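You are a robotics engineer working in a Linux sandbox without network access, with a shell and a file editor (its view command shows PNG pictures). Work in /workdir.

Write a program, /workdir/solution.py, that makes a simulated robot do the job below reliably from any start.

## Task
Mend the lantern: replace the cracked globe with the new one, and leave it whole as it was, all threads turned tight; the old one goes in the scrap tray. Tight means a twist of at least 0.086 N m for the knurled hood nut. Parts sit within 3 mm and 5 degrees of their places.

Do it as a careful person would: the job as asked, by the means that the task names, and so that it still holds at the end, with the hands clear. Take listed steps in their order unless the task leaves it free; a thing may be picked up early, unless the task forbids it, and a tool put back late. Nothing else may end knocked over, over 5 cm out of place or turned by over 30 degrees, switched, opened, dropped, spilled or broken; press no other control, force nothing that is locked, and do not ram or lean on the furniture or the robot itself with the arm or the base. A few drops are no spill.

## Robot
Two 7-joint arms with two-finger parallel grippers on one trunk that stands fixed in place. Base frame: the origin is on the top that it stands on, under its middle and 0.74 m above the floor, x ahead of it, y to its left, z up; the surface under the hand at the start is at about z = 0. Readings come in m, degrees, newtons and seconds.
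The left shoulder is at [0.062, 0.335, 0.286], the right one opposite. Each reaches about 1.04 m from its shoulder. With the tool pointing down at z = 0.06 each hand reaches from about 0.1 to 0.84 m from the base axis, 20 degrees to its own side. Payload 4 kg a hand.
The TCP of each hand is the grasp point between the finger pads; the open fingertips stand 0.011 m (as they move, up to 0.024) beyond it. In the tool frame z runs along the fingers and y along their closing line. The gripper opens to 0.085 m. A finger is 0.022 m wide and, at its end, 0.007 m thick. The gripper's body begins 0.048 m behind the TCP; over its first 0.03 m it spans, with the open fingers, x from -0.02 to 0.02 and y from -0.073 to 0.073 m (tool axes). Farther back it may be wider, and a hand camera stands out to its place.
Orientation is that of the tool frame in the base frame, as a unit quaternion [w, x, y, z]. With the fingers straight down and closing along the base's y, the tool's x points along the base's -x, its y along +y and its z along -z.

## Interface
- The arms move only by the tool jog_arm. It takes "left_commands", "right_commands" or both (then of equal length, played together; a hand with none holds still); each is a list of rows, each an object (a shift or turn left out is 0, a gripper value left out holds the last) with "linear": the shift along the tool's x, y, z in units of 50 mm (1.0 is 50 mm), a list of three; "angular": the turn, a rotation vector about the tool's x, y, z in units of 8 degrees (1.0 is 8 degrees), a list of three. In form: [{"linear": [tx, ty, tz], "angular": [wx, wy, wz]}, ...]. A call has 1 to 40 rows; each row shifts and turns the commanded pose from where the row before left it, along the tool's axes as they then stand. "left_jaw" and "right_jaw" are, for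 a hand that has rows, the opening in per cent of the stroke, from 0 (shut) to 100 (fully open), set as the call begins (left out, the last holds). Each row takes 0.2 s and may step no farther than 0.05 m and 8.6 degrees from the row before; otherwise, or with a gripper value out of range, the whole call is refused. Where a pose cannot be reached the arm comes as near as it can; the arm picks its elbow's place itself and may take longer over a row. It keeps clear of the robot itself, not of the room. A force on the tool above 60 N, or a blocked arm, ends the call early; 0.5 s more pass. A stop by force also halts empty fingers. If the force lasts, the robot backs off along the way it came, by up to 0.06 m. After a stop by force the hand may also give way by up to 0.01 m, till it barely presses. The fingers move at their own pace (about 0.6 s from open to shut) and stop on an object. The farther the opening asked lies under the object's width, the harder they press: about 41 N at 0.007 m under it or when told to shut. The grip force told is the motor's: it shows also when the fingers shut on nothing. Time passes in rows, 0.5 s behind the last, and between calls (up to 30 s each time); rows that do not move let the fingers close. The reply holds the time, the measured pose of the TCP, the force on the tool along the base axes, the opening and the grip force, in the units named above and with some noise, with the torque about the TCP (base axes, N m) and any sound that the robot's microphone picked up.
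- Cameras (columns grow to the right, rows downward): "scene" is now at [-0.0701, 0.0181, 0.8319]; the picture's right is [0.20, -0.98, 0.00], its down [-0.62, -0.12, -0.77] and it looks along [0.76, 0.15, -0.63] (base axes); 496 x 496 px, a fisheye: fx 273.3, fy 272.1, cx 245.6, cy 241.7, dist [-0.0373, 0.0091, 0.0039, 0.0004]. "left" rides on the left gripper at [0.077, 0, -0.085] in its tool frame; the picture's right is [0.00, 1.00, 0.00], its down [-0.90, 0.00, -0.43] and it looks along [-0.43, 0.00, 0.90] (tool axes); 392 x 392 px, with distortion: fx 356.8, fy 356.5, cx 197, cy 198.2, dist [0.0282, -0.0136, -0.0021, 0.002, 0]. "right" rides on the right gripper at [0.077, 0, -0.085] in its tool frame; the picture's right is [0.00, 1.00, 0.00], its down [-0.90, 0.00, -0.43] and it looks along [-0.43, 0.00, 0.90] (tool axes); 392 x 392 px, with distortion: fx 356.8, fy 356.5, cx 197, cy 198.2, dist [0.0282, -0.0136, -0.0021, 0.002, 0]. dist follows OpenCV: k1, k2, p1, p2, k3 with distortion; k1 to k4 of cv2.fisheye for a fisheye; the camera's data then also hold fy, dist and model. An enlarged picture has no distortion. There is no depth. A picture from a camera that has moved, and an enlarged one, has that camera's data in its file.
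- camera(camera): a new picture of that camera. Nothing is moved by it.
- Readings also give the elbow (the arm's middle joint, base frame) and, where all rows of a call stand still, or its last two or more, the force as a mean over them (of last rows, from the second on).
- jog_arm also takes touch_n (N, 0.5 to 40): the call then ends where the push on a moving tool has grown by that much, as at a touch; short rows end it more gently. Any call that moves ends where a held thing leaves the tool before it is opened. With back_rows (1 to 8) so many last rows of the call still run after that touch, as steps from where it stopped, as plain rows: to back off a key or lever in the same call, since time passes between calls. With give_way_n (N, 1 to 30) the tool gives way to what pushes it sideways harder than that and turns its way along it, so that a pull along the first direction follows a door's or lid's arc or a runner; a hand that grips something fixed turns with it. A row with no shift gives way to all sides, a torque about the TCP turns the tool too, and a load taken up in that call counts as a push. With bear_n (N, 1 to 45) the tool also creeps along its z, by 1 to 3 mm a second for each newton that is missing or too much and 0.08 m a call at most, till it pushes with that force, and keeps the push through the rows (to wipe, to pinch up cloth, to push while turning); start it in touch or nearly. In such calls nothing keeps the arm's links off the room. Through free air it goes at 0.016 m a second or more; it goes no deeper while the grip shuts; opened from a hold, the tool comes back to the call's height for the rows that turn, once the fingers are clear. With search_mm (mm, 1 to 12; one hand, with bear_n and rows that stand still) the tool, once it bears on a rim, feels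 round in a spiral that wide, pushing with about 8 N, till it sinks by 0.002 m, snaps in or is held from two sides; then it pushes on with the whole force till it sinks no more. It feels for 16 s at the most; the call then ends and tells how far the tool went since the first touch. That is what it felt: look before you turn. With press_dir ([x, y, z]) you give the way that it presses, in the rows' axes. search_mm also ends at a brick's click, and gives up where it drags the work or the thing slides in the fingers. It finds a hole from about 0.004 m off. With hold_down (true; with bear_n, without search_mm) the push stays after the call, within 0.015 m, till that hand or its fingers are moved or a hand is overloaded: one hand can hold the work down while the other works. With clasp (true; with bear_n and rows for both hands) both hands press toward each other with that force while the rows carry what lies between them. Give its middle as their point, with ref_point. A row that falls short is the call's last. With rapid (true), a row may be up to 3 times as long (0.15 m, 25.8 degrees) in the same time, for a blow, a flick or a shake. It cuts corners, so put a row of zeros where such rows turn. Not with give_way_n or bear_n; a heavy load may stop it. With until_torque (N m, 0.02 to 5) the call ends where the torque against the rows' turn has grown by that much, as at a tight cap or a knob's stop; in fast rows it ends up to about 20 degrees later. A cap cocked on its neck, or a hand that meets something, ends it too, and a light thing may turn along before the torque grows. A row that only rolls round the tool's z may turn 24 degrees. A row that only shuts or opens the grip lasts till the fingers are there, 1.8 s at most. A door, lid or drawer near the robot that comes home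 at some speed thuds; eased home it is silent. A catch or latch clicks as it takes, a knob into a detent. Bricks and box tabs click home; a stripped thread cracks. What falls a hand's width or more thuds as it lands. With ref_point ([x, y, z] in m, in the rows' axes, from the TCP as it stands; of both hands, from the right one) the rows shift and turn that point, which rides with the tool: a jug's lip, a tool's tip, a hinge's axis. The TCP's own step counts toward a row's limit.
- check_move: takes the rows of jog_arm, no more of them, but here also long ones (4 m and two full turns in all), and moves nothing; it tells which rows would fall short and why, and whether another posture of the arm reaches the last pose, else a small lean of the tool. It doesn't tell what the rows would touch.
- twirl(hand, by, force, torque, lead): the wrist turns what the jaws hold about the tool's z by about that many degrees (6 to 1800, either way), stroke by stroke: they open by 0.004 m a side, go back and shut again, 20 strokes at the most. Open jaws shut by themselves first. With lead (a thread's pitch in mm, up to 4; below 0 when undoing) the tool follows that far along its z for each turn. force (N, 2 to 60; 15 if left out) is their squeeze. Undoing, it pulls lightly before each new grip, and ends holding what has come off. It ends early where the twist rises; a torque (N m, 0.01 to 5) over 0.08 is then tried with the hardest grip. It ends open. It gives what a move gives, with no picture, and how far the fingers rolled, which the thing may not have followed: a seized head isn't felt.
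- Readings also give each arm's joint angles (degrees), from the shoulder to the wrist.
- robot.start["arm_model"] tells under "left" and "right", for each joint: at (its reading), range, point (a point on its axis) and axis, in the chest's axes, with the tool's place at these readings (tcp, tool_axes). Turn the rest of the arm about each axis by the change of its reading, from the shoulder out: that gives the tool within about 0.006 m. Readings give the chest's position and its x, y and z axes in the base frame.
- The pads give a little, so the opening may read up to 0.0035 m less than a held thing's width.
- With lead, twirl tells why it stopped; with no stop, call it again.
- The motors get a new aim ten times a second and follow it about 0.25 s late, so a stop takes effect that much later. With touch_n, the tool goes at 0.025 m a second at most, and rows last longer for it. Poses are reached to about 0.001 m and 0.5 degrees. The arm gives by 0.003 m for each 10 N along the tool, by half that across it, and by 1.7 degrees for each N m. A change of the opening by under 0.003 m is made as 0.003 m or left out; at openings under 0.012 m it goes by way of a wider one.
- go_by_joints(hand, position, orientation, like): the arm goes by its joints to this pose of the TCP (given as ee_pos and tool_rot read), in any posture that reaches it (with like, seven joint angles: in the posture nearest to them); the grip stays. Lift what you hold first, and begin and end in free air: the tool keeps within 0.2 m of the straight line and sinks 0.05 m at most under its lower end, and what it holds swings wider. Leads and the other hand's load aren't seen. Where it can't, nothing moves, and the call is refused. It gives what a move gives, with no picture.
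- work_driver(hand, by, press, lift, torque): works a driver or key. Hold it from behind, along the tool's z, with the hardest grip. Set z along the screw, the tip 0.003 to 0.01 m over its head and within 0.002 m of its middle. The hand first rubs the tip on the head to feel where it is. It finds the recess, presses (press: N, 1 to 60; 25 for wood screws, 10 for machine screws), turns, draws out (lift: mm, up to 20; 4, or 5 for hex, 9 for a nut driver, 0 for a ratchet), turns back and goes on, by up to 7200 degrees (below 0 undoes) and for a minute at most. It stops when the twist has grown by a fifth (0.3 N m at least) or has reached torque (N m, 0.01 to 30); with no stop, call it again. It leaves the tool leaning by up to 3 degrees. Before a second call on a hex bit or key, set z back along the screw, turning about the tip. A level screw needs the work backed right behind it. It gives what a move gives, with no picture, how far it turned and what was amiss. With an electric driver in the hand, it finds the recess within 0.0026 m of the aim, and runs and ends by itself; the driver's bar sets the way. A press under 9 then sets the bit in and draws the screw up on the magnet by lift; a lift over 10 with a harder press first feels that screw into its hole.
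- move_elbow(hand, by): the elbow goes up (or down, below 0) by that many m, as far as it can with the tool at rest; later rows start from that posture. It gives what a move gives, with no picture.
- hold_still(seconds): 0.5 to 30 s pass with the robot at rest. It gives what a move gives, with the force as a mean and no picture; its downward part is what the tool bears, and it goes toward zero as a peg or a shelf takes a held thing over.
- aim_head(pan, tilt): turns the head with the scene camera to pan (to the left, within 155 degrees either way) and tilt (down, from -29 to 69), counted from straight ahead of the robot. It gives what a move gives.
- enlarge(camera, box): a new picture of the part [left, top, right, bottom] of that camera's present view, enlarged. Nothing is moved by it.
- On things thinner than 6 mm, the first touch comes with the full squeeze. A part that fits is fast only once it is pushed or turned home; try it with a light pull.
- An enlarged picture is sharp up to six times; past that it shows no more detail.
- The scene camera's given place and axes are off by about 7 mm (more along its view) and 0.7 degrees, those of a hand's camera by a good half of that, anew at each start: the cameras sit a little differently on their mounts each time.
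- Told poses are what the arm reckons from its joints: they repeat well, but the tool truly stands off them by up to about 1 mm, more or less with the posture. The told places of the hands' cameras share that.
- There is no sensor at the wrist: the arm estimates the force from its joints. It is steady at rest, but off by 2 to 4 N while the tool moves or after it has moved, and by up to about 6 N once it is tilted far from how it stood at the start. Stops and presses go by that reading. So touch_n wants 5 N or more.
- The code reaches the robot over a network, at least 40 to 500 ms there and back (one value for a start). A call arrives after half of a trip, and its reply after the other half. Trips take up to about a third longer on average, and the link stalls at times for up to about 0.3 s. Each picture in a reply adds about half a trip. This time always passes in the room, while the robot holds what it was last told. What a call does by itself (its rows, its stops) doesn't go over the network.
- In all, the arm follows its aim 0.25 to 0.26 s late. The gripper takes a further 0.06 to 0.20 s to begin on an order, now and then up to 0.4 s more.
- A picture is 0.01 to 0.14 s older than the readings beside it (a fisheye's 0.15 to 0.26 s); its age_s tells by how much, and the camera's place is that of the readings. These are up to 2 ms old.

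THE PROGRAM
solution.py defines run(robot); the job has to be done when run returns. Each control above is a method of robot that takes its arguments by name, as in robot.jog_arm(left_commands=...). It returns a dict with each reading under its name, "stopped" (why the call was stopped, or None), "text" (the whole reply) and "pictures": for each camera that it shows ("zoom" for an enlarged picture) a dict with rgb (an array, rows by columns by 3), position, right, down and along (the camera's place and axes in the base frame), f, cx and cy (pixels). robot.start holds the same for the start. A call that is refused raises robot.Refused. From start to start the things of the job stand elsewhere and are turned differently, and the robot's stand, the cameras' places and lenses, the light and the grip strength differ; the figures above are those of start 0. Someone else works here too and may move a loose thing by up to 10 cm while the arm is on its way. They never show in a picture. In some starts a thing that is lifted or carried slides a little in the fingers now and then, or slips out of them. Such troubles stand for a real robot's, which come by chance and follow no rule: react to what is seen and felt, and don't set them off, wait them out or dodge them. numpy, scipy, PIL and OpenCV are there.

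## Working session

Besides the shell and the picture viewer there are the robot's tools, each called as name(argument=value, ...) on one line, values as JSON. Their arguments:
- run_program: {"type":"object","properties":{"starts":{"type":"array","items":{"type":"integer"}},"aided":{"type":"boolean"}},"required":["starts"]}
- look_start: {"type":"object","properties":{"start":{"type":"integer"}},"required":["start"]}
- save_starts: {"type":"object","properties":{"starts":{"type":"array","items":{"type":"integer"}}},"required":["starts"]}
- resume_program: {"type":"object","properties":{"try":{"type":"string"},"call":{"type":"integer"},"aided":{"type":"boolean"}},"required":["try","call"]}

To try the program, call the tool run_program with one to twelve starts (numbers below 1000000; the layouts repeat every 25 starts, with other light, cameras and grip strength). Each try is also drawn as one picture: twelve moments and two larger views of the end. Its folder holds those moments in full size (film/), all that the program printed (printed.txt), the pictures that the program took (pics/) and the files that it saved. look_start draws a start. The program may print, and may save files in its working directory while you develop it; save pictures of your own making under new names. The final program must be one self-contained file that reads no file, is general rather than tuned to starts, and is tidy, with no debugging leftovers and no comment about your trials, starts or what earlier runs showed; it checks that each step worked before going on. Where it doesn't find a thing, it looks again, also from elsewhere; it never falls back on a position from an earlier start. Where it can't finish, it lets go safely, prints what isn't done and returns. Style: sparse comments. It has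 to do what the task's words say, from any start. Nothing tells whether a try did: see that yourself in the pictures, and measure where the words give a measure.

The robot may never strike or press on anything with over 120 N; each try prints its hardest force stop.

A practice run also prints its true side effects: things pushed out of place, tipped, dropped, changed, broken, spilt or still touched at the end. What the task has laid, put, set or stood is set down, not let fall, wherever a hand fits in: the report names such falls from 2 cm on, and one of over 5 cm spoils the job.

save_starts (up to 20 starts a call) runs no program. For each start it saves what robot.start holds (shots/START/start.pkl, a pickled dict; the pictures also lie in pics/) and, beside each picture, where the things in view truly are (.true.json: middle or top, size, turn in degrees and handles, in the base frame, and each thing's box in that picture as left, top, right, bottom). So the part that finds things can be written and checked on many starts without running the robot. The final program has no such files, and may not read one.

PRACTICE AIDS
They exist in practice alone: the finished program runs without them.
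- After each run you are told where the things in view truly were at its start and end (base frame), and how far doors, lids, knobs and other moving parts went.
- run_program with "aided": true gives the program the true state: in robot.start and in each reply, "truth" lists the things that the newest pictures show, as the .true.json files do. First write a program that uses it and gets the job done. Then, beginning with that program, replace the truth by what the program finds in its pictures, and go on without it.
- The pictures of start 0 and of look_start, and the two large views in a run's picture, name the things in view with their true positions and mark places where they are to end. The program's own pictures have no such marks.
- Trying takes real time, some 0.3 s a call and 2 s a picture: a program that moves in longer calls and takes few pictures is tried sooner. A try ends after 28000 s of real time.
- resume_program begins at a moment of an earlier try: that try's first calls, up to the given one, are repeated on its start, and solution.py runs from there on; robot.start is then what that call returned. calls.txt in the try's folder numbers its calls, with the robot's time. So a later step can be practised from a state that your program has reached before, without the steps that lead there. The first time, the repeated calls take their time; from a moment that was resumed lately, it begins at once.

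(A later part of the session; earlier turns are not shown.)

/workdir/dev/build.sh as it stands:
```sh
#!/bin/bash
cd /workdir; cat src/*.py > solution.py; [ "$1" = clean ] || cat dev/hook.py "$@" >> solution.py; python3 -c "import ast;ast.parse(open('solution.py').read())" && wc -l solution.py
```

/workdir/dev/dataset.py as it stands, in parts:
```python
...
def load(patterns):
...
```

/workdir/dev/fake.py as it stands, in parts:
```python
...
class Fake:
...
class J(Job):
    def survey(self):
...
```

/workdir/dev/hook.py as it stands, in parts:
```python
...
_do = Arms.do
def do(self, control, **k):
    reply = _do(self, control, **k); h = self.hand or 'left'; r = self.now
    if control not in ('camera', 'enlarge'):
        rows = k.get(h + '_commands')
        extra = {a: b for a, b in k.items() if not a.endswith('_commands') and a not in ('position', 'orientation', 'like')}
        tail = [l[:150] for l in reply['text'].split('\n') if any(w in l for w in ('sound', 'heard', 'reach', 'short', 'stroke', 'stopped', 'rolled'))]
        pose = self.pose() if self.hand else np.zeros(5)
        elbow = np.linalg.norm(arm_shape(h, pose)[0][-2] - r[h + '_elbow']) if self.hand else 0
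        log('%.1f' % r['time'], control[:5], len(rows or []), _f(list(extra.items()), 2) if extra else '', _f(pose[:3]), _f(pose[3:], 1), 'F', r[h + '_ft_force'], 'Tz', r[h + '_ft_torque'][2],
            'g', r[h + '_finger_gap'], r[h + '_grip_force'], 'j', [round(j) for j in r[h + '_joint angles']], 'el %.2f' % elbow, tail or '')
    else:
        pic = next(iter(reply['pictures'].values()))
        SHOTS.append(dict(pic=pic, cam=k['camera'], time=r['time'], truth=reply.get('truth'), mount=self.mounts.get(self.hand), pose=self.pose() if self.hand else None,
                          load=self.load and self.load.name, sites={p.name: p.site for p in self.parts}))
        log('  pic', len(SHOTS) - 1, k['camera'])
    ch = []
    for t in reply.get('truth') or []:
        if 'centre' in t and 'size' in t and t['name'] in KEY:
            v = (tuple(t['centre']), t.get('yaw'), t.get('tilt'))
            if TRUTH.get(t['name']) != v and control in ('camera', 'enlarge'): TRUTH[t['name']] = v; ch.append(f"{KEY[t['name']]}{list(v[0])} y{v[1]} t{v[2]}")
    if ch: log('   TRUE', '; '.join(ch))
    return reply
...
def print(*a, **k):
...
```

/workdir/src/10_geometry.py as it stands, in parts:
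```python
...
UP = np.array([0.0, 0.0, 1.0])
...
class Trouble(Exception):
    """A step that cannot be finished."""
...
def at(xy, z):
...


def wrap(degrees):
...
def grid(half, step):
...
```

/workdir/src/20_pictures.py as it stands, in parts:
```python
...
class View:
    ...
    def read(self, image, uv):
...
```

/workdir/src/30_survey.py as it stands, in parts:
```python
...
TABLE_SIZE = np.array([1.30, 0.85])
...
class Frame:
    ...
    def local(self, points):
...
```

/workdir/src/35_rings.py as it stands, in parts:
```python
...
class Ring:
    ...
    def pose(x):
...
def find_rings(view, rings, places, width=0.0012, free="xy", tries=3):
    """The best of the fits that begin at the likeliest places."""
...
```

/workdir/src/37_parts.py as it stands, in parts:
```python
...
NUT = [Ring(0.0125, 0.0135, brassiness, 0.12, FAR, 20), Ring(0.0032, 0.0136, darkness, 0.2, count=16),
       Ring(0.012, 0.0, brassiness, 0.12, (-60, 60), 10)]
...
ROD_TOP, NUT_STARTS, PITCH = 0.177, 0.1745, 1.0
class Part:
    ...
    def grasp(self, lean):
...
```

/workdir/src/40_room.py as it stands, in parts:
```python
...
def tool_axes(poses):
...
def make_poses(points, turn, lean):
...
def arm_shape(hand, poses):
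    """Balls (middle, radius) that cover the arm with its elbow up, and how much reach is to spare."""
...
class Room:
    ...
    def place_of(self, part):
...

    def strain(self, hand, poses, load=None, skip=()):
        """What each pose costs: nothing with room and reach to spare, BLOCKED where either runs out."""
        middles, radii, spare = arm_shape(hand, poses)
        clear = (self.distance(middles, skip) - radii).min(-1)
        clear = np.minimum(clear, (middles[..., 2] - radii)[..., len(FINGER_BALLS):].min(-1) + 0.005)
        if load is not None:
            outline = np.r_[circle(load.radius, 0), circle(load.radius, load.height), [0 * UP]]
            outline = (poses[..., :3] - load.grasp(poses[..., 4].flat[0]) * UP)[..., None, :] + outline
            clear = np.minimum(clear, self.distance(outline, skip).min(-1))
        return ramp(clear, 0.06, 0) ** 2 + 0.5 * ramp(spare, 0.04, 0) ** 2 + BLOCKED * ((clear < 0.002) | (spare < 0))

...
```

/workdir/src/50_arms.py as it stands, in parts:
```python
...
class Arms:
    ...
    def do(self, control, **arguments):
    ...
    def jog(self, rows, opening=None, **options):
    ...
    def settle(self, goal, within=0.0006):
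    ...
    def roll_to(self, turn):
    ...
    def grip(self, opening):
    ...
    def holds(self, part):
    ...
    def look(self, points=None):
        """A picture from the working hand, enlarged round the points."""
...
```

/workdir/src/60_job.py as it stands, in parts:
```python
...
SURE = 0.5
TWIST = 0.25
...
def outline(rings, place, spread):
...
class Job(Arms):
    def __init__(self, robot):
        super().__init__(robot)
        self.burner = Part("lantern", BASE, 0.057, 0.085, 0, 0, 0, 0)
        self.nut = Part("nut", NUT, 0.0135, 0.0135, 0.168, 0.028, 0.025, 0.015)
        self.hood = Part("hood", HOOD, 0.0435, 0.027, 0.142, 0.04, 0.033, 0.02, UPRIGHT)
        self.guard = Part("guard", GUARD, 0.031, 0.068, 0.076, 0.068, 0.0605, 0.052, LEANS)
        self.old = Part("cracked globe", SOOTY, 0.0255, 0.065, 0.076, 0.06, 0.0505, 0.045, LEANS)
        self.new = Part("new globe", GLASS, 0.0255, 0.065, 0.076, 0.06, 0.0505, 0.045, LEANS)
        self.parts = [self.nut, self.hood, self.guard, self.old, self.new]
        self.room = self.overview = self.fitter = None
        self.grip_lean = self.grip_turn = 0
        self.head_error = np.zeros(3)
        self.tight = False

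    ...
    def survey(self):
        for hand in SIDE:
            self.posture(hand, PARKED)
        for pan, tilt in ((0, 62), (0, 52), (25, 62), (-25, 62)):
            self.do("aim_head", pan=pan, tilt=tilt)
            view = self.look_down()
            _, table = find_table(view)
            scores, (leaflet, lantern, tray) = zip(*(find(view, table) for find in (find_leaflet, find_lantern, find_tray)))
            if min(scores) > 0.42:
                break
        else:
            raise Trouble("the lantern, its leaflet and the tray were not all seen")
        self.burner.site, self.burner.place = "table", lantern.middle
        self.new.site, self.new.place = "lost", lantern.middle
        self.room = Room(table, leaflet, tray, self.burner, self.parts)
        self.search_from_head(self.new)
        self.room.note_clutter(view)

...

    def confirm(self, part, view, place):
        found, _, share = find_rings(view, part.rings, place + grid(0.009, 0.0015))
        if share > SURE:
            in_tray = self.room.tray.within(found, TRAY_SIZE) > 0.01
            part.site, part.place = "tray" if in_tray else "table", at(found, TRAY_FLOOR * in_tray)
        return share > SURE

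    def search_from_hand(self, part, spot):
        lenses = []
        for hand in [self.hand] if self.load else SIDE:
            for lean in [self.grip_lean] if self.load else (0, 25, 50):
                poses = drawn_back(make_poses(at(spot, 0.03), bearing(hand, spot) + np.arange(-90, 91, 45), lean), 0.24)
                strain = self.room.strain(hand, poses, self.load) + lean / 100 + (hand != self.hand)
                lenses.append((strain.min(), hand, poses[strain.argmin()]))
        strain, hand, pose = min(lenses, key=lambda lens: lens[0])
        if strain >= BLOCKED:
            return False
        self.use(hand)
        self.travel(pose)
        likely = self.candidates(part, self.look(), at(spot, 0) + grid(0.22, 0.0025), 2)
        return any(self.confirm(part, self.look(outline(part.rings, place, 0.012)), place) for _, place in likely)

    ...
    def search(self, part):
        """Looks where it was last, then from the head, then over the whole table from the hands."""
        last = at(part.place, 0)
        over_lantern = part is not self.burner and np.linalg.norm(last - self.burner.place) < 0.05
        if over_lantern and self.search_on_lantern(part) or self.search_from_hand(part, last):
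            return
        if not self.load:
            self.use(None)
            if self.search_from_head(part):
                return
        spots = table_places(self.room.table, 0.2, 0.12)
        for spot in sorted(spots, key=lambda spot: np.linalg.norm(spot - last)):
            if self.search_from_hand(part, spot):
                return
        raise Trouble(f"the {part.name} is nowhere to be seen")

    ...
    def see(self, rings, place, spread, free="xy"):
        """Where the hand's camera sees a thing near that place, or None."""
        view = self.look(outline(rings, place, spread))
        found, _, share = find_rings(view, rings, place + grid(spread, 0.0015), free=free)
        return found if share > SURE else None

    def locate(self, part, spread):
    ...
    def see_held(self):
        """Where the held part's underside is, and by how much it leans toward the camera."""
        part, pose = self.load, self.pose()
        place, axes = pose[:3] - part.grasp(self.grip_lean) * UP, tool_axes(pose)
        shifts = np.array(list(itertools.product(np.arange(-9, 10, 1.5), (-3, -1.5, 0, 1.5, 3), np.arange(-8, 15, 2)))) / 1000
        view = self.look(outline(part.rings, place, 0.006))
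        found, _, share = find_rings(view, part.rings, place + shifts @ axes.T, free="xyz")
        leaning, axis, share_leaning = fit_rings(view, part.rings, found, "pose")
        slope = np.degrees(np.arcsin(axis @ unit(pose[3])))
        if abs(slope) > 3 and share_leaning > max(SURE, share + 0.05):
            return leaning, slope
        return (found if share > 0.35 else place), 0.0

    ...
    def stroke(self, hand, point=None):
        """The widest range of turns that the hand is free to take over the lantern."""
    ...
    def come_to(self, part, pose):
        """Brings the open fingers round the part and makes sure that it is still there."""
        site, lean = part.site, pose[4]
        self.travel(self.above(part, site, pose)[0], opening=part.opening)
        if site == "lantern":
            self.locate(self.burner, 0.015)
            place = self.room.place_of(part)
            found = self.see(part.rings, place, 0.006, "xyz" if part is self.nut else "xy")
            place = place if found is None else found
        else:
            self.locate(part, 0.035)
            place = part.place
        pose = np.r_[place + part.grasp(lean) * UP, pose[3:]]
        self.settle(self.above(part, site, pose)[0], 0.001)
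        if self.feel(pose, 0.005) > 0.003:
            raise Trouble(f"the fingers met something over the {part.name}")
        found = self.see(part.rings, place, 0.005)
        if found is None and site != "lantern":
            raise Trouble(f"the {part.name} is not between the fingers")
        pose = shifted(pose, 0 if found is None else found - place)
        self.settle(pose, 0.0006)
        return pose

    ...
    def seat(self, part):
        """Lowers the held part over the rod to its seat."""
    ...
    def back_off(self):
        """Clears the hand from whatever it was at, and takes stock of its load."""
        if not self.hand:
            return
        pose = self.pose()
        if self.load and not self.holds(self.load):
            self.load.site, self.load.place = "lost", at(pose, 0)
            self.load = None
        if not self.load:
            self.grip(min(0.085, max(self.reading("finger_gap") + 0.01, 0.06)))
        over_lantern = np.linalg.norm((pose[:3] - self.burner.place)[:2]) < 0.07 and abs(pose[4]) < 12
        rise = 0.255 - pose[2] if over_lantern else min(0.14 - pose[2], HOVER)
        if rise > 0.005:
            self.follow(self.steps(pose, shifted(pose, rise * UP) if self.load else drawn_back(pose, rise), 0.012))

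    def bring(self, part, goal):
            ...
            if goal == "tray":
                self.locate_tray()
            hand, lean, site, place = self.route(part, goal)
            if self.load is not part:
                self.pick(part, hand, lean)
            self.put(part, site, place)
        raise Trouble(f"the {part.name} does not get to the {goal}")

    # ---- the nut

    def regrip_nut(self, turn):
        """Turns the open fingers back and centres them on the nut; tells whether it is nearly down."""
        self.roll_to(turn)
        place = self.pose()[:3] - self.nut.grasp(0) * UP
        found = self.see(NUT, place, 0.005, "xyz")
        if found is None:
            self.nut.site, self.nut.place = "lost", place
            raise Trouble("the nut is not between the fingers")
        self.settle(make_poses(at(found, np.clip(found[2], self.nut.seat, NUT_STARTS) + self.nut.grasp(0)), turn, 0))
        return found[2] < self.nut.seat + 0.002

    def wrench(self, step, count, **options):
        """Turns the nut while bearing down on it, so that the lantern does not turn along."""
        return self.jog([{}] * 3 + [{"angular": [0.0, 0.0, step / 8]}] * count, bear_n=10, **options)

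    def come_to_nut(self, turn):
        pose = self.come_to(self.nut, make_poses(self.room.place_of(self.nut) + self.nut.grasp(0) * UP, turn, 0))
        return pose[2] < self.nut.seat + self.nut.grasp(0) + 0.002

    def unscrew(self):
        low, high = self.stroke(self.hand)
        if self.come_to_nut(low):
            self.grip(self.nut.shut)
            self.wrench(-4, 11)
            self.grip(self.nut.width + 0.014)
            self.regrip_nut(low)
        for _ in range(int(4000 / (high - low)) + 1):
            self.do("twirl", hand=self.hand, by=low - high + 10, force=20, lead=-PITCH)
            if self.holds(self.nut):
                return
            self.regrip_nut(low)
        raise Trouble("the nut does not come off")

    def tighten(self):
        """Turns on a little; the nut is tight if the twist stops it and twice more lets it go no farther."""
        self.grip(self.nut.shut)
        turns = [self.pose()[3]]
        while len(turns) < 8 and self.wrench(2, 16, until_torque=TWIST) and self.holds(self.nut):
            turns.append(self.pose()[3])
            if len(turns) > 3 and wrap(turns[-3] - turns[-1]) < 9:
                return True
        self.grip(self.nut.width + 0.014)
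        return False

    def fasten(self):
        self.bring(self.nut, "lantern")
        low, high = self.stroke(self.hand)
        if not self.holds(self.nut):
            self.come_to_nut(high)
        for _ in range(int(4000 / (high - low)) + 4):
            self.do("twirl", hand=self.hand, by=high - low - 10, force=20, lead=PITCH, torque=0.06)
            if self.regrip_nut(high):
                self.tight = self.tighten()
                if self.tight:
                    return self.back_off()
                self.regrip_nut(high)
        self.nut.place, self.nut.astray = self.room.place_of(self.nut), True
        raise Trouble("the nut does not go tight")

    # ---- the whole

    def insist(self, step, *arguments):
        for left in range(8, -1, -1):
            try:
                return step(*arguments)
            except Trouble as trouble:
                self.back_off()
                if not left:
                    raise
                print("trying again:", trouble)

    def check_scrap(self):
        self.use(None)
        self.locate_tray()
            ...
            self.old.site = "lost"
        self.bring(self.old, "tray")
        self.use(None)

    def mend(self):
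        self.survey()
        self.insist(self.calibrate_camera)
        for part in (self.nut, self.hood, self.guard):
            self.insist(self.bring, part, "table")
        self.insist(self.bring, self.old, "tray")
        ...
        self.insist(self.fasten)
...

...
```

```bash
cd /workdir && python3 - <<'E'
p='/workdir/src/60_job.py'; s=open(p).read()
def rep(a,b):
    global s
    assert s.count(a)==1,(s.count(a),a)
    s=s.replace(a,b)
rep('''        found, _, share = find_rings(view, part.rings, place + grid(0.009, 0.0015))
        if share > SURE:
''','''        found, _, share = find_rings(view, part.rings, place + grid(0.009, 0.0015), free=free)
        if share > SURE:
''')
rep("def confirm(self, part, view, place):","def confirm(self, part, view, place, free=\"xy\"):")
rep("return any(self.confirm(part, self.look(outline(part.rings, place, 0.012)), place) for _, place in likely)",
    "return any(self.confirm(part, self.look(outline(part.rings, place, 0.012)), place, \"xyz\") for _, place in likely)")
rep('''        found, _, share = find_rings(view, rings, place + grid(spread, 0.0015), free=free)
        return found if share > SURE else None
''','''        found, _, share = find_rings(view, rings, place + grid(spread, 0.0015), free=free if self.hand in self.mounts else "xyz")
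        if share > SURE:
            return found if free == "xyz" else at(found, place[2])
''')
rep('''        found = self.see(part.rings, place, 0.005)
        if found is None and site''','''        found = self.see(part.rings, place, 0.005) if lean >= 0 else place
        if found is None and site''')
rep('''        place, axes = pose[:3] - part.grasp(self.grip_lean) * UP, tool_axes(pose)
''','''        place, axes = pose[:3] - part.grasp(self.grip_lean) * UP, tool_axes(pose)
        if self.grip_lean < 0:  # its rim is then out of the picture
            return place, 0.0
''')
rep('''        """Turns the open fingers back and centres them on the nut; tells whether it is nearly down."""
        self.roll_to(turn)
        place = self.pose()[:3] - self.nut.grasp(0) * UP
        found = self.see(NUT, place, 0.005, "xyz")
        if found is None:
            self.nut.site, self.nut.place = "lost", place
            raise Trouble("the nut is not between the fingers")
        self.settle(make_poses(at(found, np.clip(found[2], self.nut.seat, NUT_STARTS) + self.nut.grasp(0)), turn, 0))
        return found[2] < self.nut.seat + 0.002
''','''        """Turns the open fingers back and centres them on the nut; gives its height."""
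        nut = self.nut
        self.roll_to(turn)
        found = self.pose()[:3] - nut.grasp(0) * UP
        for within in (0.003, 0.0008):
            place = at(found, np.clip(found[2], nut.seat, NUT_STARTS))
            self.settle(make_poses(place + nut.grasp(0) * UP, turn, 0), within)
            found = self.see(NUT, place, 0.005, "xyz") if within > 0.001 else found
            if found is None:
                nut.site, nut.place = "lost", place
                raise Trouble("the nut is not between the fingers")
        return found[2]
''')
open(p,'w').write(s)
E
cat dev/t_clutter.py; cat dev/fake.py; ls shots | tr '\n' ' '; python3 - <<'E'
import json,glob
known={'lantern burner','new globe','globe guard','lantern hood','knurled hood nut','cracked globe','scrap tray','lantern leaflet'}
for n in range(25):
    seen={}
    for f in glob.glob(f'/workdir/shots/{n}/pics/*.true.json'):
        d=json.load(open(f)); d=d if isinstance(d,list) else d.get('things',d)
        for t in d:
            if t['name'] not in known: seen[t['name']]=(t.get('centre') or t.get('middle') or t.get('top'),t.get('size'))
    print(n,seen)
E
```

```text
import sys; sys.argv=sys.argv[:1]+sys.argv[1:]
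args=sys.argv[1:]; sys.argv=sys.argv[:1]
exec(open('/workdir/dev/fake.py').read())
from PIL import Image
ims=[]
for i in map(int,args):
    j=J(Fake(i)); j.i=i; j.notes=[]; j.survey(); im=cv2.resize(j.view.pic['rgb'],None,fx=2,fy=2)
    for x,y,r,t in j.room.clutter:
        u=j.view.pixels(np.array([x,y,0.0]))*2; cv2.circle(im,tuple(u.astype(int)),2,(255,0,255),-1)
    cv2.putText(im,str(i),(10,40),0,1.2,(255,255,0),2)
    ims.append(cv2.resize(im,(660,660),interpolation=cv2.INTER_AREA))
Image.fromarray(np.vstack([np.hstack(ims[i:i+3]) for i in range(0,len(ims),3)])).save('pics/m.png')
"""Kinematic stand-in for the robot, with the vision replaced by the truth: tests the planning only."""
import sys, pickle, glob, time, re, traceback
sys.path.insert(0,'/workdir/dev'); import geo
exec(''.join(open(f).read() for f in sorted(glob.glob('/workdir/src/*.py'))))
np.set_printoptions(suppress=True, linewidth=170, precision=3)
SURV={}
for f in sorted(glob.glob('/workdir/runs/*/survey.pkl')): SURV[int(re.search(r'start(\d+)',f).group(1))%25]=f
class Fake:
    class Refused(Exception): pass
    def __init__(s,i):
        s.start=geo.start(i); s.r=dict(s.start); s.r['stopped']=None; s.t=0; s.rows=0
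    def set(s,h,p,R):
        s.r=dict(s.r); s.r[h+'_ee_pos']=list(p); s.r[h+'_tool_rot']=list(np.roll(Rotation.from_matrix(R).as_quat(),1))
    def go_by_joints(s,hand,position,orientation,like):
        s.set(hand,position,Rotation.from_quat(np.roll(orientation,-1)).as_matrix()); s.t+=6; return s.r
    def jog_arm(s,**k):
        h='left' if 'left_commands' in k else 'right'; p,R=tool_frame(s.r,h)
        rows=k[h+'_commands']; assert 1<=len(rows)<=40
        for row in rows:
            l=np.array(row.get('linear',[0,0,0]))*0.05; a=np.array(row.get('angular',[0,0,0]))*8
            assert np.linalg.norm(l)<=0.05, l
            assert np.linalg.norm(a)<=8.6 or (np.linalg.norm(a[:2])+np.linalg.norm(l)==0 and abs(a[2])<=24), a
            p=p+R@l; R=R@Rotation.from_rotvec(a,degrees=True).as_matrix()
            s.t+=max(0.2,np.linalg.norm(l)/0.025*('touch_n' in k))
        s.t+=0.8; s.set(h,p,R); return s.r
    def __getattr__(s,n): return lambda **k: s.r
class J(Job):
    def survey(self):
        i=self.i; tr=dict(geo.truth(i))
        for hand in SIDE: self.posture(hand, PARKED)
        view=None
        if i in SURV:
            d=pickle.load(open(SURV[i],'rb')); view=View([p for p in d['pics'] if p.get('model')=='fisheye'][0]); tr.update(d['truth']); table=find_table(view)[1]
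        F=tr['lantern leaflet'] if 'lantern leaflet' in tr else None
        leaflet=Frame(F['centre'],F['yaw']) if F else Frame((0.7,0.5),-90)
        if view is None: table=Frame((0.35,0),90)
        T=tr.get('scrap tray',dict(centre=(0.3,-0.3),yaw=0))
        self.burner.site,self.burner.place='table',at(tr['lantern hood']['centre'],0)
        self.new.site,self.new.place='table',at(tr['new globe']['centre'],0)
        tray=Frame(T['centre'],T['yaw'])
        if view is not None: tray=find_tray(view,table)[1]; leaflet=find_leaflet(view,table)[1]
        self.room=Room(table,leaflet,tray,self.burner,self.parts); self.view=view
        if view is not None: self.room.note_clutter(view)
        self.notes.append(f'clutter {len(self.room.clutter)} L{self.burner.place[:2]} N{self.new.place[:2]} T{self.room.tray.middle[:2]}\n   ')
    def locate_tray(self): pass
    def inspect(self,part): return True
    def check_scrap(self): self.use(None)
    def see(self,rings,place,spread,free='xy'): return at(place,0.168) if rings is NUT and place[2]>0.1 else place
    def see_held(self): return self.pose()[:3]-self.load.grasp(self.grip_lean)*UP,0.0
    def holds(self,part): return True
    def calibrate_camera(self):
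        self.choose_fitter(); self.use(self.fitter); pose=self.lookout(); self.travel(pose); low,high=self.stroke(self.hand,pose[:3])
        for turn in ((low+high)/2,high,low): self.travel(make_poses(pose,turn,0))
        self.mounts[self.hand]=np.zeros(6)
    def tighten(self): self.notes.append('stroke %d'%np.diff(self.stroke(self.hand))[0]); return True
    def route(self,part,goal):
        r=Job.route(self,part,goal); self.notes.append(f'{part.name[:3]}:{r[0][0]}{r[1]}>{r[2][:3]}{r[3][:2].round(2).tolist() if r[2]=="table" else ""}'); return r
if __name__=='__main__':
    for i in map(int,sys.argv[1:]):
        rob=Fake(i); j=J(rob); j.i=i; j.notes=[]; t0=time.process_time()
        try: j.mend()
        except Exception as e: j.notes.append('FAIL '+(repr(e) if isinstance(e,Trouble) else traceback.format_exc()))
        print(i,'' if i in SURV else '(guess)','t %.0f cpu %.0f'%(rob.t,time.process_time()-t0),' '.join(j.notes),flush=True)
0 1 10 11 12 13 14 15 16 17 18 19 2 20 21 22 23 24 3 4 5 6 7 8 9 0 {}
1 {'starch caddy lid': ([0.209, 0.513, 0.094], None)}
2 {}
3 {}
4 {'starch caddy lid': ([0.309, 0.613, 0.094], None)}
5 {}
6 {}
7 {}
8 {}
9 {}
10 {}
11 {'starch caddy lid': ([0.259, 0.563, 0.094], None), 'starch caddy': ([0.26, 0.56, 0.045], [0.1, 0.09, 0.09])}
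12 {}
13 {'starch caddy lid': ([0.259, 0.563, 0.094], None)}
14 {'starch caddy lid': ([0.259, 0.563, 0.094], None)}
15 {'starch caddy lid': ([0.31, 0.613, 0.094], None)}
16 {'starch caddy lid': ([0.31, 0.613, 0.094], None), 'starch caddy': ([0.31, 0.61, 0.045], [0.1, 0.09, 0.09])}
17 {}
18 {'starch caddy lid': ([0.309, 0.613, 0.094], None), 'starch caddy': ([0.31, 0.61, 0.045], [0.1, 0.09, 0.09])}
19 {}
20 {}
21 {}
22 {}
23 {}
24 {'starch caddy lid': ([0.26, 0.563, 0.094], None), 'starch caddy': ([0.26, 0.56, 0.045], [0.1, 0.09, 0.09])}
```

```bash
cd /workdir && python3 - <<'E'
p='/workdir/src/60_job.py'; s=open(p).read()
a=s.index("    # ---- the nut"); b=s.index("    # ---- the whole")
s=s[:a]+'''    # ---- the nut

    def centre_on_nut(self, place, turn, within):
        place = at(place, np.clip(place[2], self.nut.seat, NUT_STARTS))
        self.settle(make_poses(place + self.nut.grasp(0) * UP, turn, 0), within)
        return place

    def regrip_nut(self, turn):
        """Turns the open fingers back and centres them on the nut; gives its height over its seat."""
        self.roll_to(turn)
        place = self.centre_on_nut(self.pose()[:3] - self.nut.grasp(0) * UP, turn, 0.003)
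        found = self.see(NUT, place, 0.005, "xyz")
        if found is None:
            self.nut.site, self.nut.place = "lost", place
            raise Trouble("the nut is not between the fingers")
        self.centre_on_nut(found, turn, 0.0008)
        return found[2] - self.nut.seat

    def come_to_nut(self, turn):
        pose = self.come_to(self.nut, make_poses(self.room.place_of(self.nut) + self.nut.grasp(0) * UP, turn, 0))
        return pose[2] - self.nut.grasp(0) - self.nut.seat

    def wrench(self, step, count, **options):
        """Turns the nut while bearing down on it, so that the lantern does not turn along."""
        return self.jog([{}] * 3 + [{"angular": [0.0, 0.0, step / 8]}] * count, bear_n=10, **options)

    def unscrew(self):
        low, high = self.stroke(self.hand)
        height = self.come_to_nut(low)
        if height < 0.002:
            self.grip(self.nut.shut)
            self.wrench(-4, 11)
            self.grip(self.nut.width + 0.014)
            height = self.regrip_nut(low)
        near_end = False
        for _ in range(int(4000 / (high - low))):
            if near_end:  # a nut at rest at the very end of its thread locks: it needs a run-up
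                self.grip(self.nut.shut)
                self.roll_to(low)
            self.do("twirl", hand=self.hand, by=low - high + 10, force=20, lead=-PITCH)
            if self.holds(self.nut):
                return
            near_end = height > NUT_STARTS - self.nut.seat - 0.0025
            height = self.regrip_nut(low + 60 * near_end)
        raise Trouble("the nut does not come off")

    def tighten(self):
        """Turns on a little; the nut is tight if the twist stops it and twice more lets it go no farther."""
        self.grip(self.nut.shut)
        turns = [self.pose()[3]]
        while len(turns) < 8 and self.wrench(2, 16, until_torque=TWIST) and self.holds(self.nut):
            turns.append(self.pose()[3])
            if len(turns) > 3 and wrap(turns[-3] - turns[-1]) < 9:
                return True
        self.grip(self.nut.width + 0.014)
        return False

    def fasten(self):
        self.bring(self.nut, "lantern")
        low, high = self.stroke(self.hand)
        if not self.holds(self.nut):
            self.come_to_nut(high)
        for _ in range(int(4000 / (high - low)) + 4):
            self.do("twirl", hand=self.hand, by=high - low - 10, force=20, lead=PITCH, torque=0.06)
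            if self.regrip_nut(high) < 0.002:
                self.tight = self.tighten()
                if self.tight:
                    return self.back_off()
                self.regrip_nut(high)
        self.nut.place, self.nut.astray = self.room.place_of(self.nut), True
        raise Trouble("the nut does not go tight")

'''+s[b:]
open(p,'w').write(s)
E
python3 dev/t_clutter.py 1 11 13 18 8 22; ls runs/*/survey.pkl | tr '\n' ' '
```

```text
runs/012_start1/survey.pkl runs/012_start11/survey.pkl runs/012_start12/survey.pkl runs/012_start18/survey.pkl runs/012_start2/survey.pkl runs/012_start20/survey.pkl runs/012_start21/survey.pkl runs/012_start22/survey.pkl runs/012_start23/survey.pkl runs/012_start5/survey.pkl runs/012_start6/survey.pkl runs/012_start7/survey.pkl runs/015_start0/survey.pkl runs/015_start21/survey.pkl runs/015_start22/survey.pkl runs/016_start101/survey.pkl runs/016_start102/survey.pkl runs/016_start103/survey.pkl runs/016_start107/survey.pkl runs/016_start108/survey.pkl runs/016_start110/survey.pkl runs/016_start112/survey.pkl runs/016_start113/survey.pkl runs/016_start116/survey.pkl runs/016_start118/survey.pkl runs/016_start121/survey.pkl runs/016_start122/survey.pkl 
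```

View /workdir/pics/m.png

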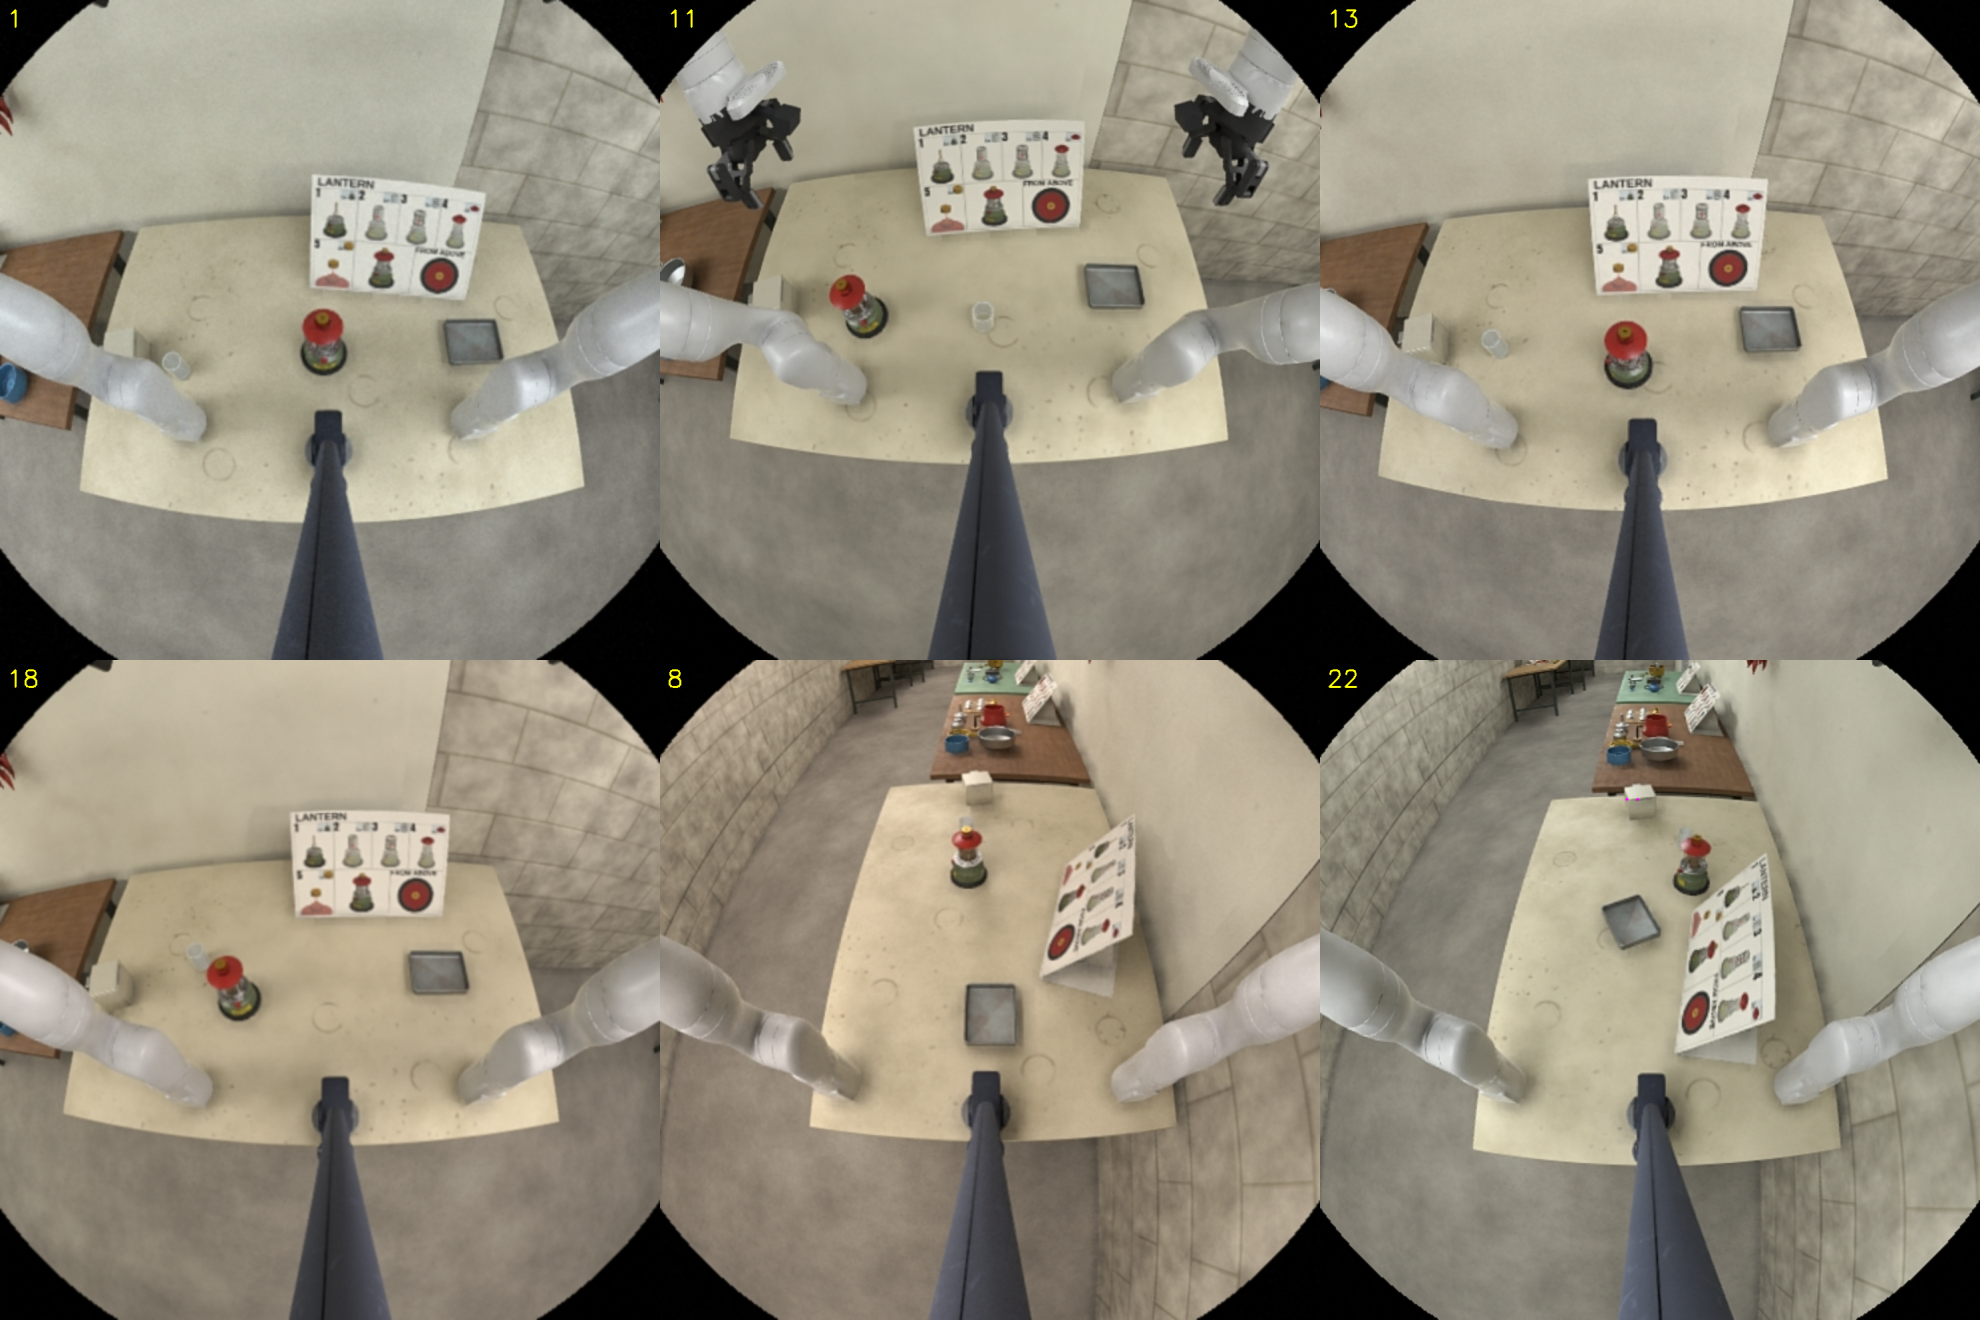

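```bash
cd /workdir && python3 - <<'E'
p='/workdir/src/40_room.py'; s=open(p).read()
def rep(a,b):
    global s
    assert s.count(a)==1,(s.count(a),a)
    s=s.replace(a,b)
rep('''        if load is not None:
            outline''','''        clear = np.minimum(clear, np.maximum((self.to_ends(middles) - radii).min(-1), 0.005))
        if load is not None:
            outline''')
rep('''    def strain(self''','''    def to_ends(self, points):
        """The distance from the table's ends, where other things are kept."""
        u, _, z = np.moveaxis(self.table.local(points), -1, 0)
        return np.hypot(np.maximum(TABLE_SIZE[0] / 2 - 0.13 - np.abs(u), 0), np.maximum(z - 0.1, 0))

    def strain(self''')
open(p,'w').write(s)
p='/workdir/dev/fake.py'; s=open(p).read()
rep('''            s.t+=max(0.2''','''            if s.caddy is not None:
                pose=np.r_[p,np.degrees([np.arctan2(R[0,1],-R[1,1]),np.arctan2(R[2,0],-R[2,2])])]; m,r,_=arm_shape(h,pose)
                s.near=min(s.near,(np.hypot(np.maximum(np.linalg.norm(m[:,:2]-s.caddy[:2],axis=1)-0.06,0),np.maximum(m[:,2]-0.1,0))-r).min())
            s.t+=max(0.2''')
rep("s.t=0; s.rows=0","s.t=0; s.rows=0; s.caddy=None; s.near=9")
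rep("        F=tr['lantern leaflet']","        if 'starch caddy lid' in tr: self.robot.caddy=np.array(tr['starch caddy lid']['centre'])\n        F=tr['lantern leaflet']")
rep("'t %.0f cpu %.0f'%(rob.t,time.process_time()-t0)","'t %.0f cpu %.0f caddy %.3f'%(rob.t,time.process_time()-t0,rob.near)")
open(p,'w').write(s)
E
(python3 dev/fake.py 0 1 2 3 5 6 7 8 > /tmp/a.txt &  python3 dev/fake.py 10 11 12 13 16 18 20 21 22 23 > /tmp/b.txt; wait); cat /tmp/a.txt /tmp/b.txt
```

```text
0  t 256 cpu 8 caddy 9.000 clutter 0 L[0.404 0.038] N[0.413 0.283] T[ 0.365 -0.28 ]
    nut:l0>tab[0.28, -0.08] hoo:l0>tab[0.22, 0.07] gua:l0>tab[0.55, 0.19] cra:l0>tra new:l0>lan gua:l0>lan hoo:l0>lan nut:l0>lan stroke 250
1  t 294 cpu 7 caddy 9.000 clutter 0 L[0.239 0.01 ] N[0.19  0.368] T[ 0.27 -0.37]
    nut:l0>tab[0.18, -0.15] hoo:l0>tab[0.33, 0.18] gua:l0>tab[0.51, 0.18] cra:l6>tra new:l-30>tab[0.3, -0.15] new:l0>lan gua:l0>lan hoo:l0>lan nut:l0>lan stroke 250
2  t 256 cpu 6 caddy 9.000 clutter 1 L[0.417 0.054] N[ 0.254 -0.088] T[0.695 0.025]
    nut:l0>tab[0.43, -0.12] hoo:l0>tab[0.22, 0.09] gua:l0>tab[0.34, -0.24] cra:l6>tra new:l0>lan gua:l0>lan hoo:l0>lan nut:l0>lan stroke 250
3  t 256 cpu 7 caddy 9.000 clutter 6 L[0.469 0.013] N[0.616 0.099] T[ 0.165 -0.02 ]
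    nut:l0>tab[0.63, -0.03] hoo:l0>tab[0.45, 0.21] gua:l0>tab[0.3, 0.15] cra:l0>tra new:l0>lan gua:l0>lan hoo:l0>lan nut:l0>lan stroke 250
5  t 256 cpu 6 caddy 9.000 clutter 0 L[0.674 0.128] N[ 0.657 -0.021] T[ 0.185 -0.005]
    nut:l0>tab[0.65, 0.3] hoo:l0>tab[0.47, 0.11] gua:l0>tab[0.5, 0.29] cra:l0>tra new:l0>lan gua:l0>lan hoo:l0>lan nut:l0>lan stroke 250
6  t 276 cpu 8 caddy 9.000 clutter 4 L[0.302 0.157] N[0.242 0.313] T[ 0.063 -0.16 ]
    nut:r0>tab[0.25, -0.01] hoo:r0>tab[0.12, 0.16] gua:r6>tab[0.46, 0.24] cra:r0>tab[0.18, 0.05] cra:r-15>tra new:r0>lan gua:r6>lan hoo:r0>lan nut:r0>lan stroke 250
7  t 284 cpu 7 caddy 9.000 clutter 1 L[ 0.558 -0.001] N[ 0.904 -0.097] T[ 0.185 -0.   ]
    nut:l0>tab[0.68, 0.11] hoo:l0>tab[0.47, 0.17] gua:l0>tab[0.38, 0.02] cra:l0>tra new:l50>tab[0.62, 0.23] new:l0>lan gua:l0>lan hoo:l0>lan nut:l0>lan stroke 250
8  t 276 cpu 6 caddy 9.000 clutter 0 L[0.683 0.056] N[0.876 0.07 ] T[ 0.24 -0.01]
    nut:l0>tab[0.5, 0.06] hoo:l6>tab[0.74, 0.24] gua:l6>tab[0.56, 0.21] cra:l6>tra new:l35>tab[0.56, -0.06] new:l6>lan gua:l6>lan hoo:l6>lan nut:l0>lan stroke 250
10  t 283 cpu 9 caddy 9.000 clutter 0 L[0.503 0.06 ] N[0.892 0.014] T[ 0.185 -0.015]
    nut:l0>tab[0.65, 0.13] hoo:l0>tab[0.53, 0.25] gua:l0>tab[0.35, 0.19] cra:l0>tra new:l35>tab[0.71, 0.25] new:l0>lan gua:l0>lan hoo:l0>lan nut:l0>lan stroke 250
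11  t 253 cpu 7 caddy 9.000 clutter 0 L[0.233 0.302] N[0.218 0.013] T[ 0.3  -0.32]
    nut:r0>tab[0.3, 0.14] hoo:r0>tab[0.15, 0.14] gua:r6>tab[0.42, 0.29] cra:r0>tra new:r0>lan gua:r6>lan hoo:r0>lan nut:r0>lan stroke 200
12  t 282 cpu 8 caddy 9.000 clutter 2 L[0.682 0.144] N[ 0.928 -0.041] T[ 0.19  -0.015]
    nut:l0>tab[0.63, -0.03] hoo:l0>tab[0.48, 0.12] gua:l0>tab[0.54, 0.27] cra:l0>tra new:l50>tab[0.51, -0.03] new:l0>lan gua:l0>lan hoo:l0>lan nut:l0>lan stroke 250
13  t 282 cpu 8 caddy 9.000 clutter 0 L[0.222 0.032] N[0.262 0.358] T[ 0.305 -0.31 ]
    nut:l0>tab[0.24, -0.13] hoo:l0>tab[0.3, 0.2] gua:l0>tab[0.12, -0.13] cra:l0>tra new:l-15>tab[0.45, 0.26] new:l0>lan gua:l0>lan hoo:l0>lan nut:l0>lan stroke 250
16  t 261 cpu 6 caddy 9.000 clutter 0 L[0.177 0.166] N[0.336 0.355] T[ 0.36  -0.275]
    nut:l0>tab[0.3, 0.04] hoo:l0>tab[0.39, 0.19] gua:l0>tab[0.21, -0.08] cra:l0>tra new:l0>lan gua:l0>lan hoo:l0>lan nut:l0>lan stroke 250
18  t 258 cpu 7 caddy 9.000 clutter 0 L[0.29  0.238] N[0.405 0.36 ] T[ 0.36 -0.29]
    nut:l0>tab[0.24, 0.08] hoo:l0>tab[0.39, 0.08] gua:l0>tab[0.48, 0.23] cra:l0>tra new:l0>lan gua:l0>lan hoo:l0>lan nut:l0>lan stroke 250
20  t 258 cpu 6 caddy 9.000 clutter 2 L[ 0.521 -0.057] N[0.478 0.131] T[ 0.18 -0.01]
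    nut:l0>tab[0.65, 0.04] hoo:l0>tab[0.65, 0.19] gua:l0>tab[0.38, 0.04] cra:l0>tra new:l0>lan gua:l0>lan hoo:l0>lan nut:l0>lan stroke 250
21  t 256 cpu 6 caddy 9.000 clutter 0 L[ 0.393 -0.091] N[0.067 0.133] T[0.715 0.01 ]
    nut:r0>tab[0.53, -0.19] hoo:r0>tab[0.23, 0.02] gua:r0>tab[0.38, -0.28] cra:r6>tra new:r0>lan gua:r0>lan hoo:r0>lan nut:r0>lan stroke 250
22  t 285 cpu 6 caddy 9.000 clutter 2 L[ 0.681 -0.123] N[ 0.858 -0.113] T[0.519 0.042]
    nut:r0>tab[0.68, -0.3] hoo:r0>tab[0.41, 0.22] gua:r6>tab[0.79, -0.33] cra:r0>tra new:r35>tab[0.26, 0.13] new:r0>lan gua:r6>lan hoo:r0>lan nut:r0>lan stroke 250
23  t 255 cpu 6 caddy 9.000 clutter 4 L[ 0.38 -0.13] N[ 0.182 -0.032] T[0.715 0.005]
    nut:l0>tab[0.29, -0.28] hoo:l0>tab[0.18, -0.19] gua:l0>tab[0.54, -0.1] cra:l6>tra new:l0>lan gua:l0>lan hoo:l0>lan nut:l0>lan stroke 250
```

```bash
cd /workdir && python3 - <<'E'
p='/workdir/src/60_job.py'; s=open(p).read()
def rep(a,b):
    global s
    assert s.count(a)==1,(s.count(a),a)
    s=s.replace(a,b)
rep("over_lantern = part is not self.burner and np.linalg.norm(last - self.burner.place) < 0.05","over_lantern = part.place[2] > 0.05 and np.linalg.norm(last - self.burner.place) < 0.05")
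rep('self.load.site, self.load.place = "lost", at(pose, 0)','self.load.site, self.load.place = "lost", pose[:3]')
rep('''        self.burner.site, self.burner.place = "table", lantern.middle
        self.new.site, self.new.place = "lost", lantern.middle
''','''        self.burner.place, self.new.place = lantern.middle, table.middle
''')
rep('''        self.room = self.overview''','''        self.burner.site, self.new.site = "table", "lost"
        self.room = self.overview''')
rep('''        self.insist(self.calibrate_camera)
''','''        self.insist(self.calibrate_camera)
        self.insist(self.recover, self.new)
''')
rep("for left in range(8, -1, -1):","for left in range(6, -1, -1):")
open(p,'w').write(s)
p='/workdir/dev/hook.py'; s=open(p).read()
rep("    reply = _do(self, control, **k);","    if self.now['time'] > 1500: raise RuntimeError('dev time cap')\n    reply = _do(self, control, **k);")
open(p,'w').write(s)
p='/workdir/dev/fake.py'; s=open(p).read()
rep("        if 'starch caddy lid' in tr: self.robot.caddy=np.array(tr['starch caddy lid']['centre'])\n","        C={1:(.209,.513),11:(.259,.563),13:(.259,.563),16:(.31,.613),18:(.309,.613),8:(1.11,.04),22:(1.06,.04)}\n        if i in C: self.robot.caddy=np.array(C[i])\n")
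open(p,'w').write(s)
E
(python3 dev/fake.py 1 11 13 16 > /tmp/a.txt &  python3 dev/fake.py 18 8 22 > /tmp/b.txt; wait); cat /tmp/a.txt /tmp/b.txt | grep caddy; dev/build.sh
```

```text
1  t 294 cpu 7 caddy 0.005 clutter 0 L[0.239 0.01 ] N[0.19  0.368] T[ 0.27 -0.37]
11  t 253 cpu 7 caddy 0.159 clutter 0 L[0.233 0.302] N[0.218 0.013] T[ 0.3  -0.32]
13  t 282 cpu 7 caddy 0.071 clutter 0 L[0.222 0.032] N[0.262 0.358] T[ 0.305 -0.31 ]
16  t 261 cpu 7 caddy 0.161 clutter 0 L[0.177 0.166] N[0.336 0.355] T[ 0.36  -0.275]
18  t 258 cpu 6 caddy 0.158 clutter 0 L[0.29  0.238] N[0.405 0.36 ] T[ 0.36 -0.29]
8  t 276 cpu 7 caddy 0.158 clutter 0 L[0.683 0.056] N[0.876 0.07 ] T[ 0.24 -0.01]
22  t 285 cpu 7 caddy 0.166 clutter 2 L[ 0.681 -0.123] N[ 0.858 -0.113] T[0.519 0.042]
1356 solution.py
```

```bash
cd /workdir && sed 's/                s.near=min(s.near,\(.*\)).min())$/                dd=\1); s.near=min(s.near,dd.min())\n                if dd.min()<0.03: print(h,pose,dd.argmin(),m[dd.argmin()],round(dd.min(),3))/' dev/fake.py > /tmp/fk.py && python3 /tmp/fk.py 1 | cut -c1-150; python3 - <<'E'
import sys; sys.argv=sys.argv[:1]
exec(open('/workdir/dev/fake.py').read())
j=J(Fake(1)); j.i=1; j.notes=[]; j.survey(); print(j.room.table.middle,j.room.table.angle)
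E
```

```text
left [  0.224   0.377   0.131  14.457 -30.   ] 0 [0.21  0.423 0.127] 0.029
left [  0.224   0.377   0.108  14.457 -30.   ] 0 [0.21  0.423 0.104] 0.019
left [  0.221   0.376   0.103  14.457 -30.   ] 0 [0.208 0.422 0.1  ] 0.019
left [  0.219   0.375   0.099  14.457 -30.   ] 0 [0.205 0.421 0.095] 0.02
left [  0.217   0.375   0.095  14.457 -30.   ] 1 [0.214 0.424 0.112] 0.02
left [  0.214   0.374   0.09   14.457 -30.   ] 1 [0.212 0.423 0.108] 0.019
left [  0.212   0.374   0.086  14.457 -30.   ] 1 [0.209 0.423 0.103] 0.019
left [  0.209   0.373   0.082  14.457 -30.   ] 1 [0.207 0.422 0.099] 0.019
left [  0.207   0.372   0.077  14.457 -30.   ] 4 [0.226 0.429 0.134] 0.018
left [  0.205   0.372   0.073  14.457 -30.   ] 4 [0.224 0.428 0.129] 0.015
left [  0.202   0.371   0.069  14.457 -30.   ] 4 [0.221 0.428 0.125] 0.012
left [  0.2     0.37    0.064  14.457 -30.   ] 4 [0.219 0.427 0.121] 0.01
left [  0.197   0.37    0.06   14.457 -30.   ] 4 [0.216 0.426 0.116] 0.007
left [  0.195   0.369   0.056  14.457 -30.   ] 4 [0.214 0.426 0.112] 0.006
left [  0.192   0.369   0.051  14.457 -30.   ] 4 [0.211 0.425 0.108] 0.005
left [  0.19    0.368   0.047  14.457 -30.   ] 4 [0.209 0.425 0.103] 0.005
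left [  0.19    0.368   0.047  14.457 -30.   ] 4 [0.209 0.425 0.103] 0.005
left [  0.19    0.368   0.047  14.457 -30.   ] 4 [0.209 0.425 0.103] 0.005
left [  0.19    0.368   0.047  14.457 -30.   ] 4 [0.209 0.425 0.103] 0.005
left [  0.19    0.368   0.057  14.457 -30.   ] 4 [0.209 0.425 0.113] 0.007
left [  0.19    0.368   0.067  14.457 -30.   ] 4 [0.209 0.425 0.123] 0.013
left [  0.19    0.368   0.077  14.457 -30.   ] 4 [0.209 0.425 0.133] 0.02
left [  0.19    0.368   0.087  14.457 -30.   ] 1 [0.188 0.417 0.104] 0.027
left [  0.19    0.368   0.097  14.457 -30.   ] 1 [0.188 0.417 0.114] 0.029
1  t 294 cpu 8 caddy 0.005 clutter 0 L[0.239 0.01 ] N[0.19  0.368] T[ 0.27 -0.37]
    nut:l0>tab[0.18, -0.15] hoo:l0>tab[0.33, 0.18] gua:l0>tab[0.51, 0.18] cra:l6>tra new:l-30>tab[0.3, -0.15] new:l0>lan gua:l0>lan hoo:l0>lan nut:l0>
[ 0.275 -0.015  0.   ] 90
```

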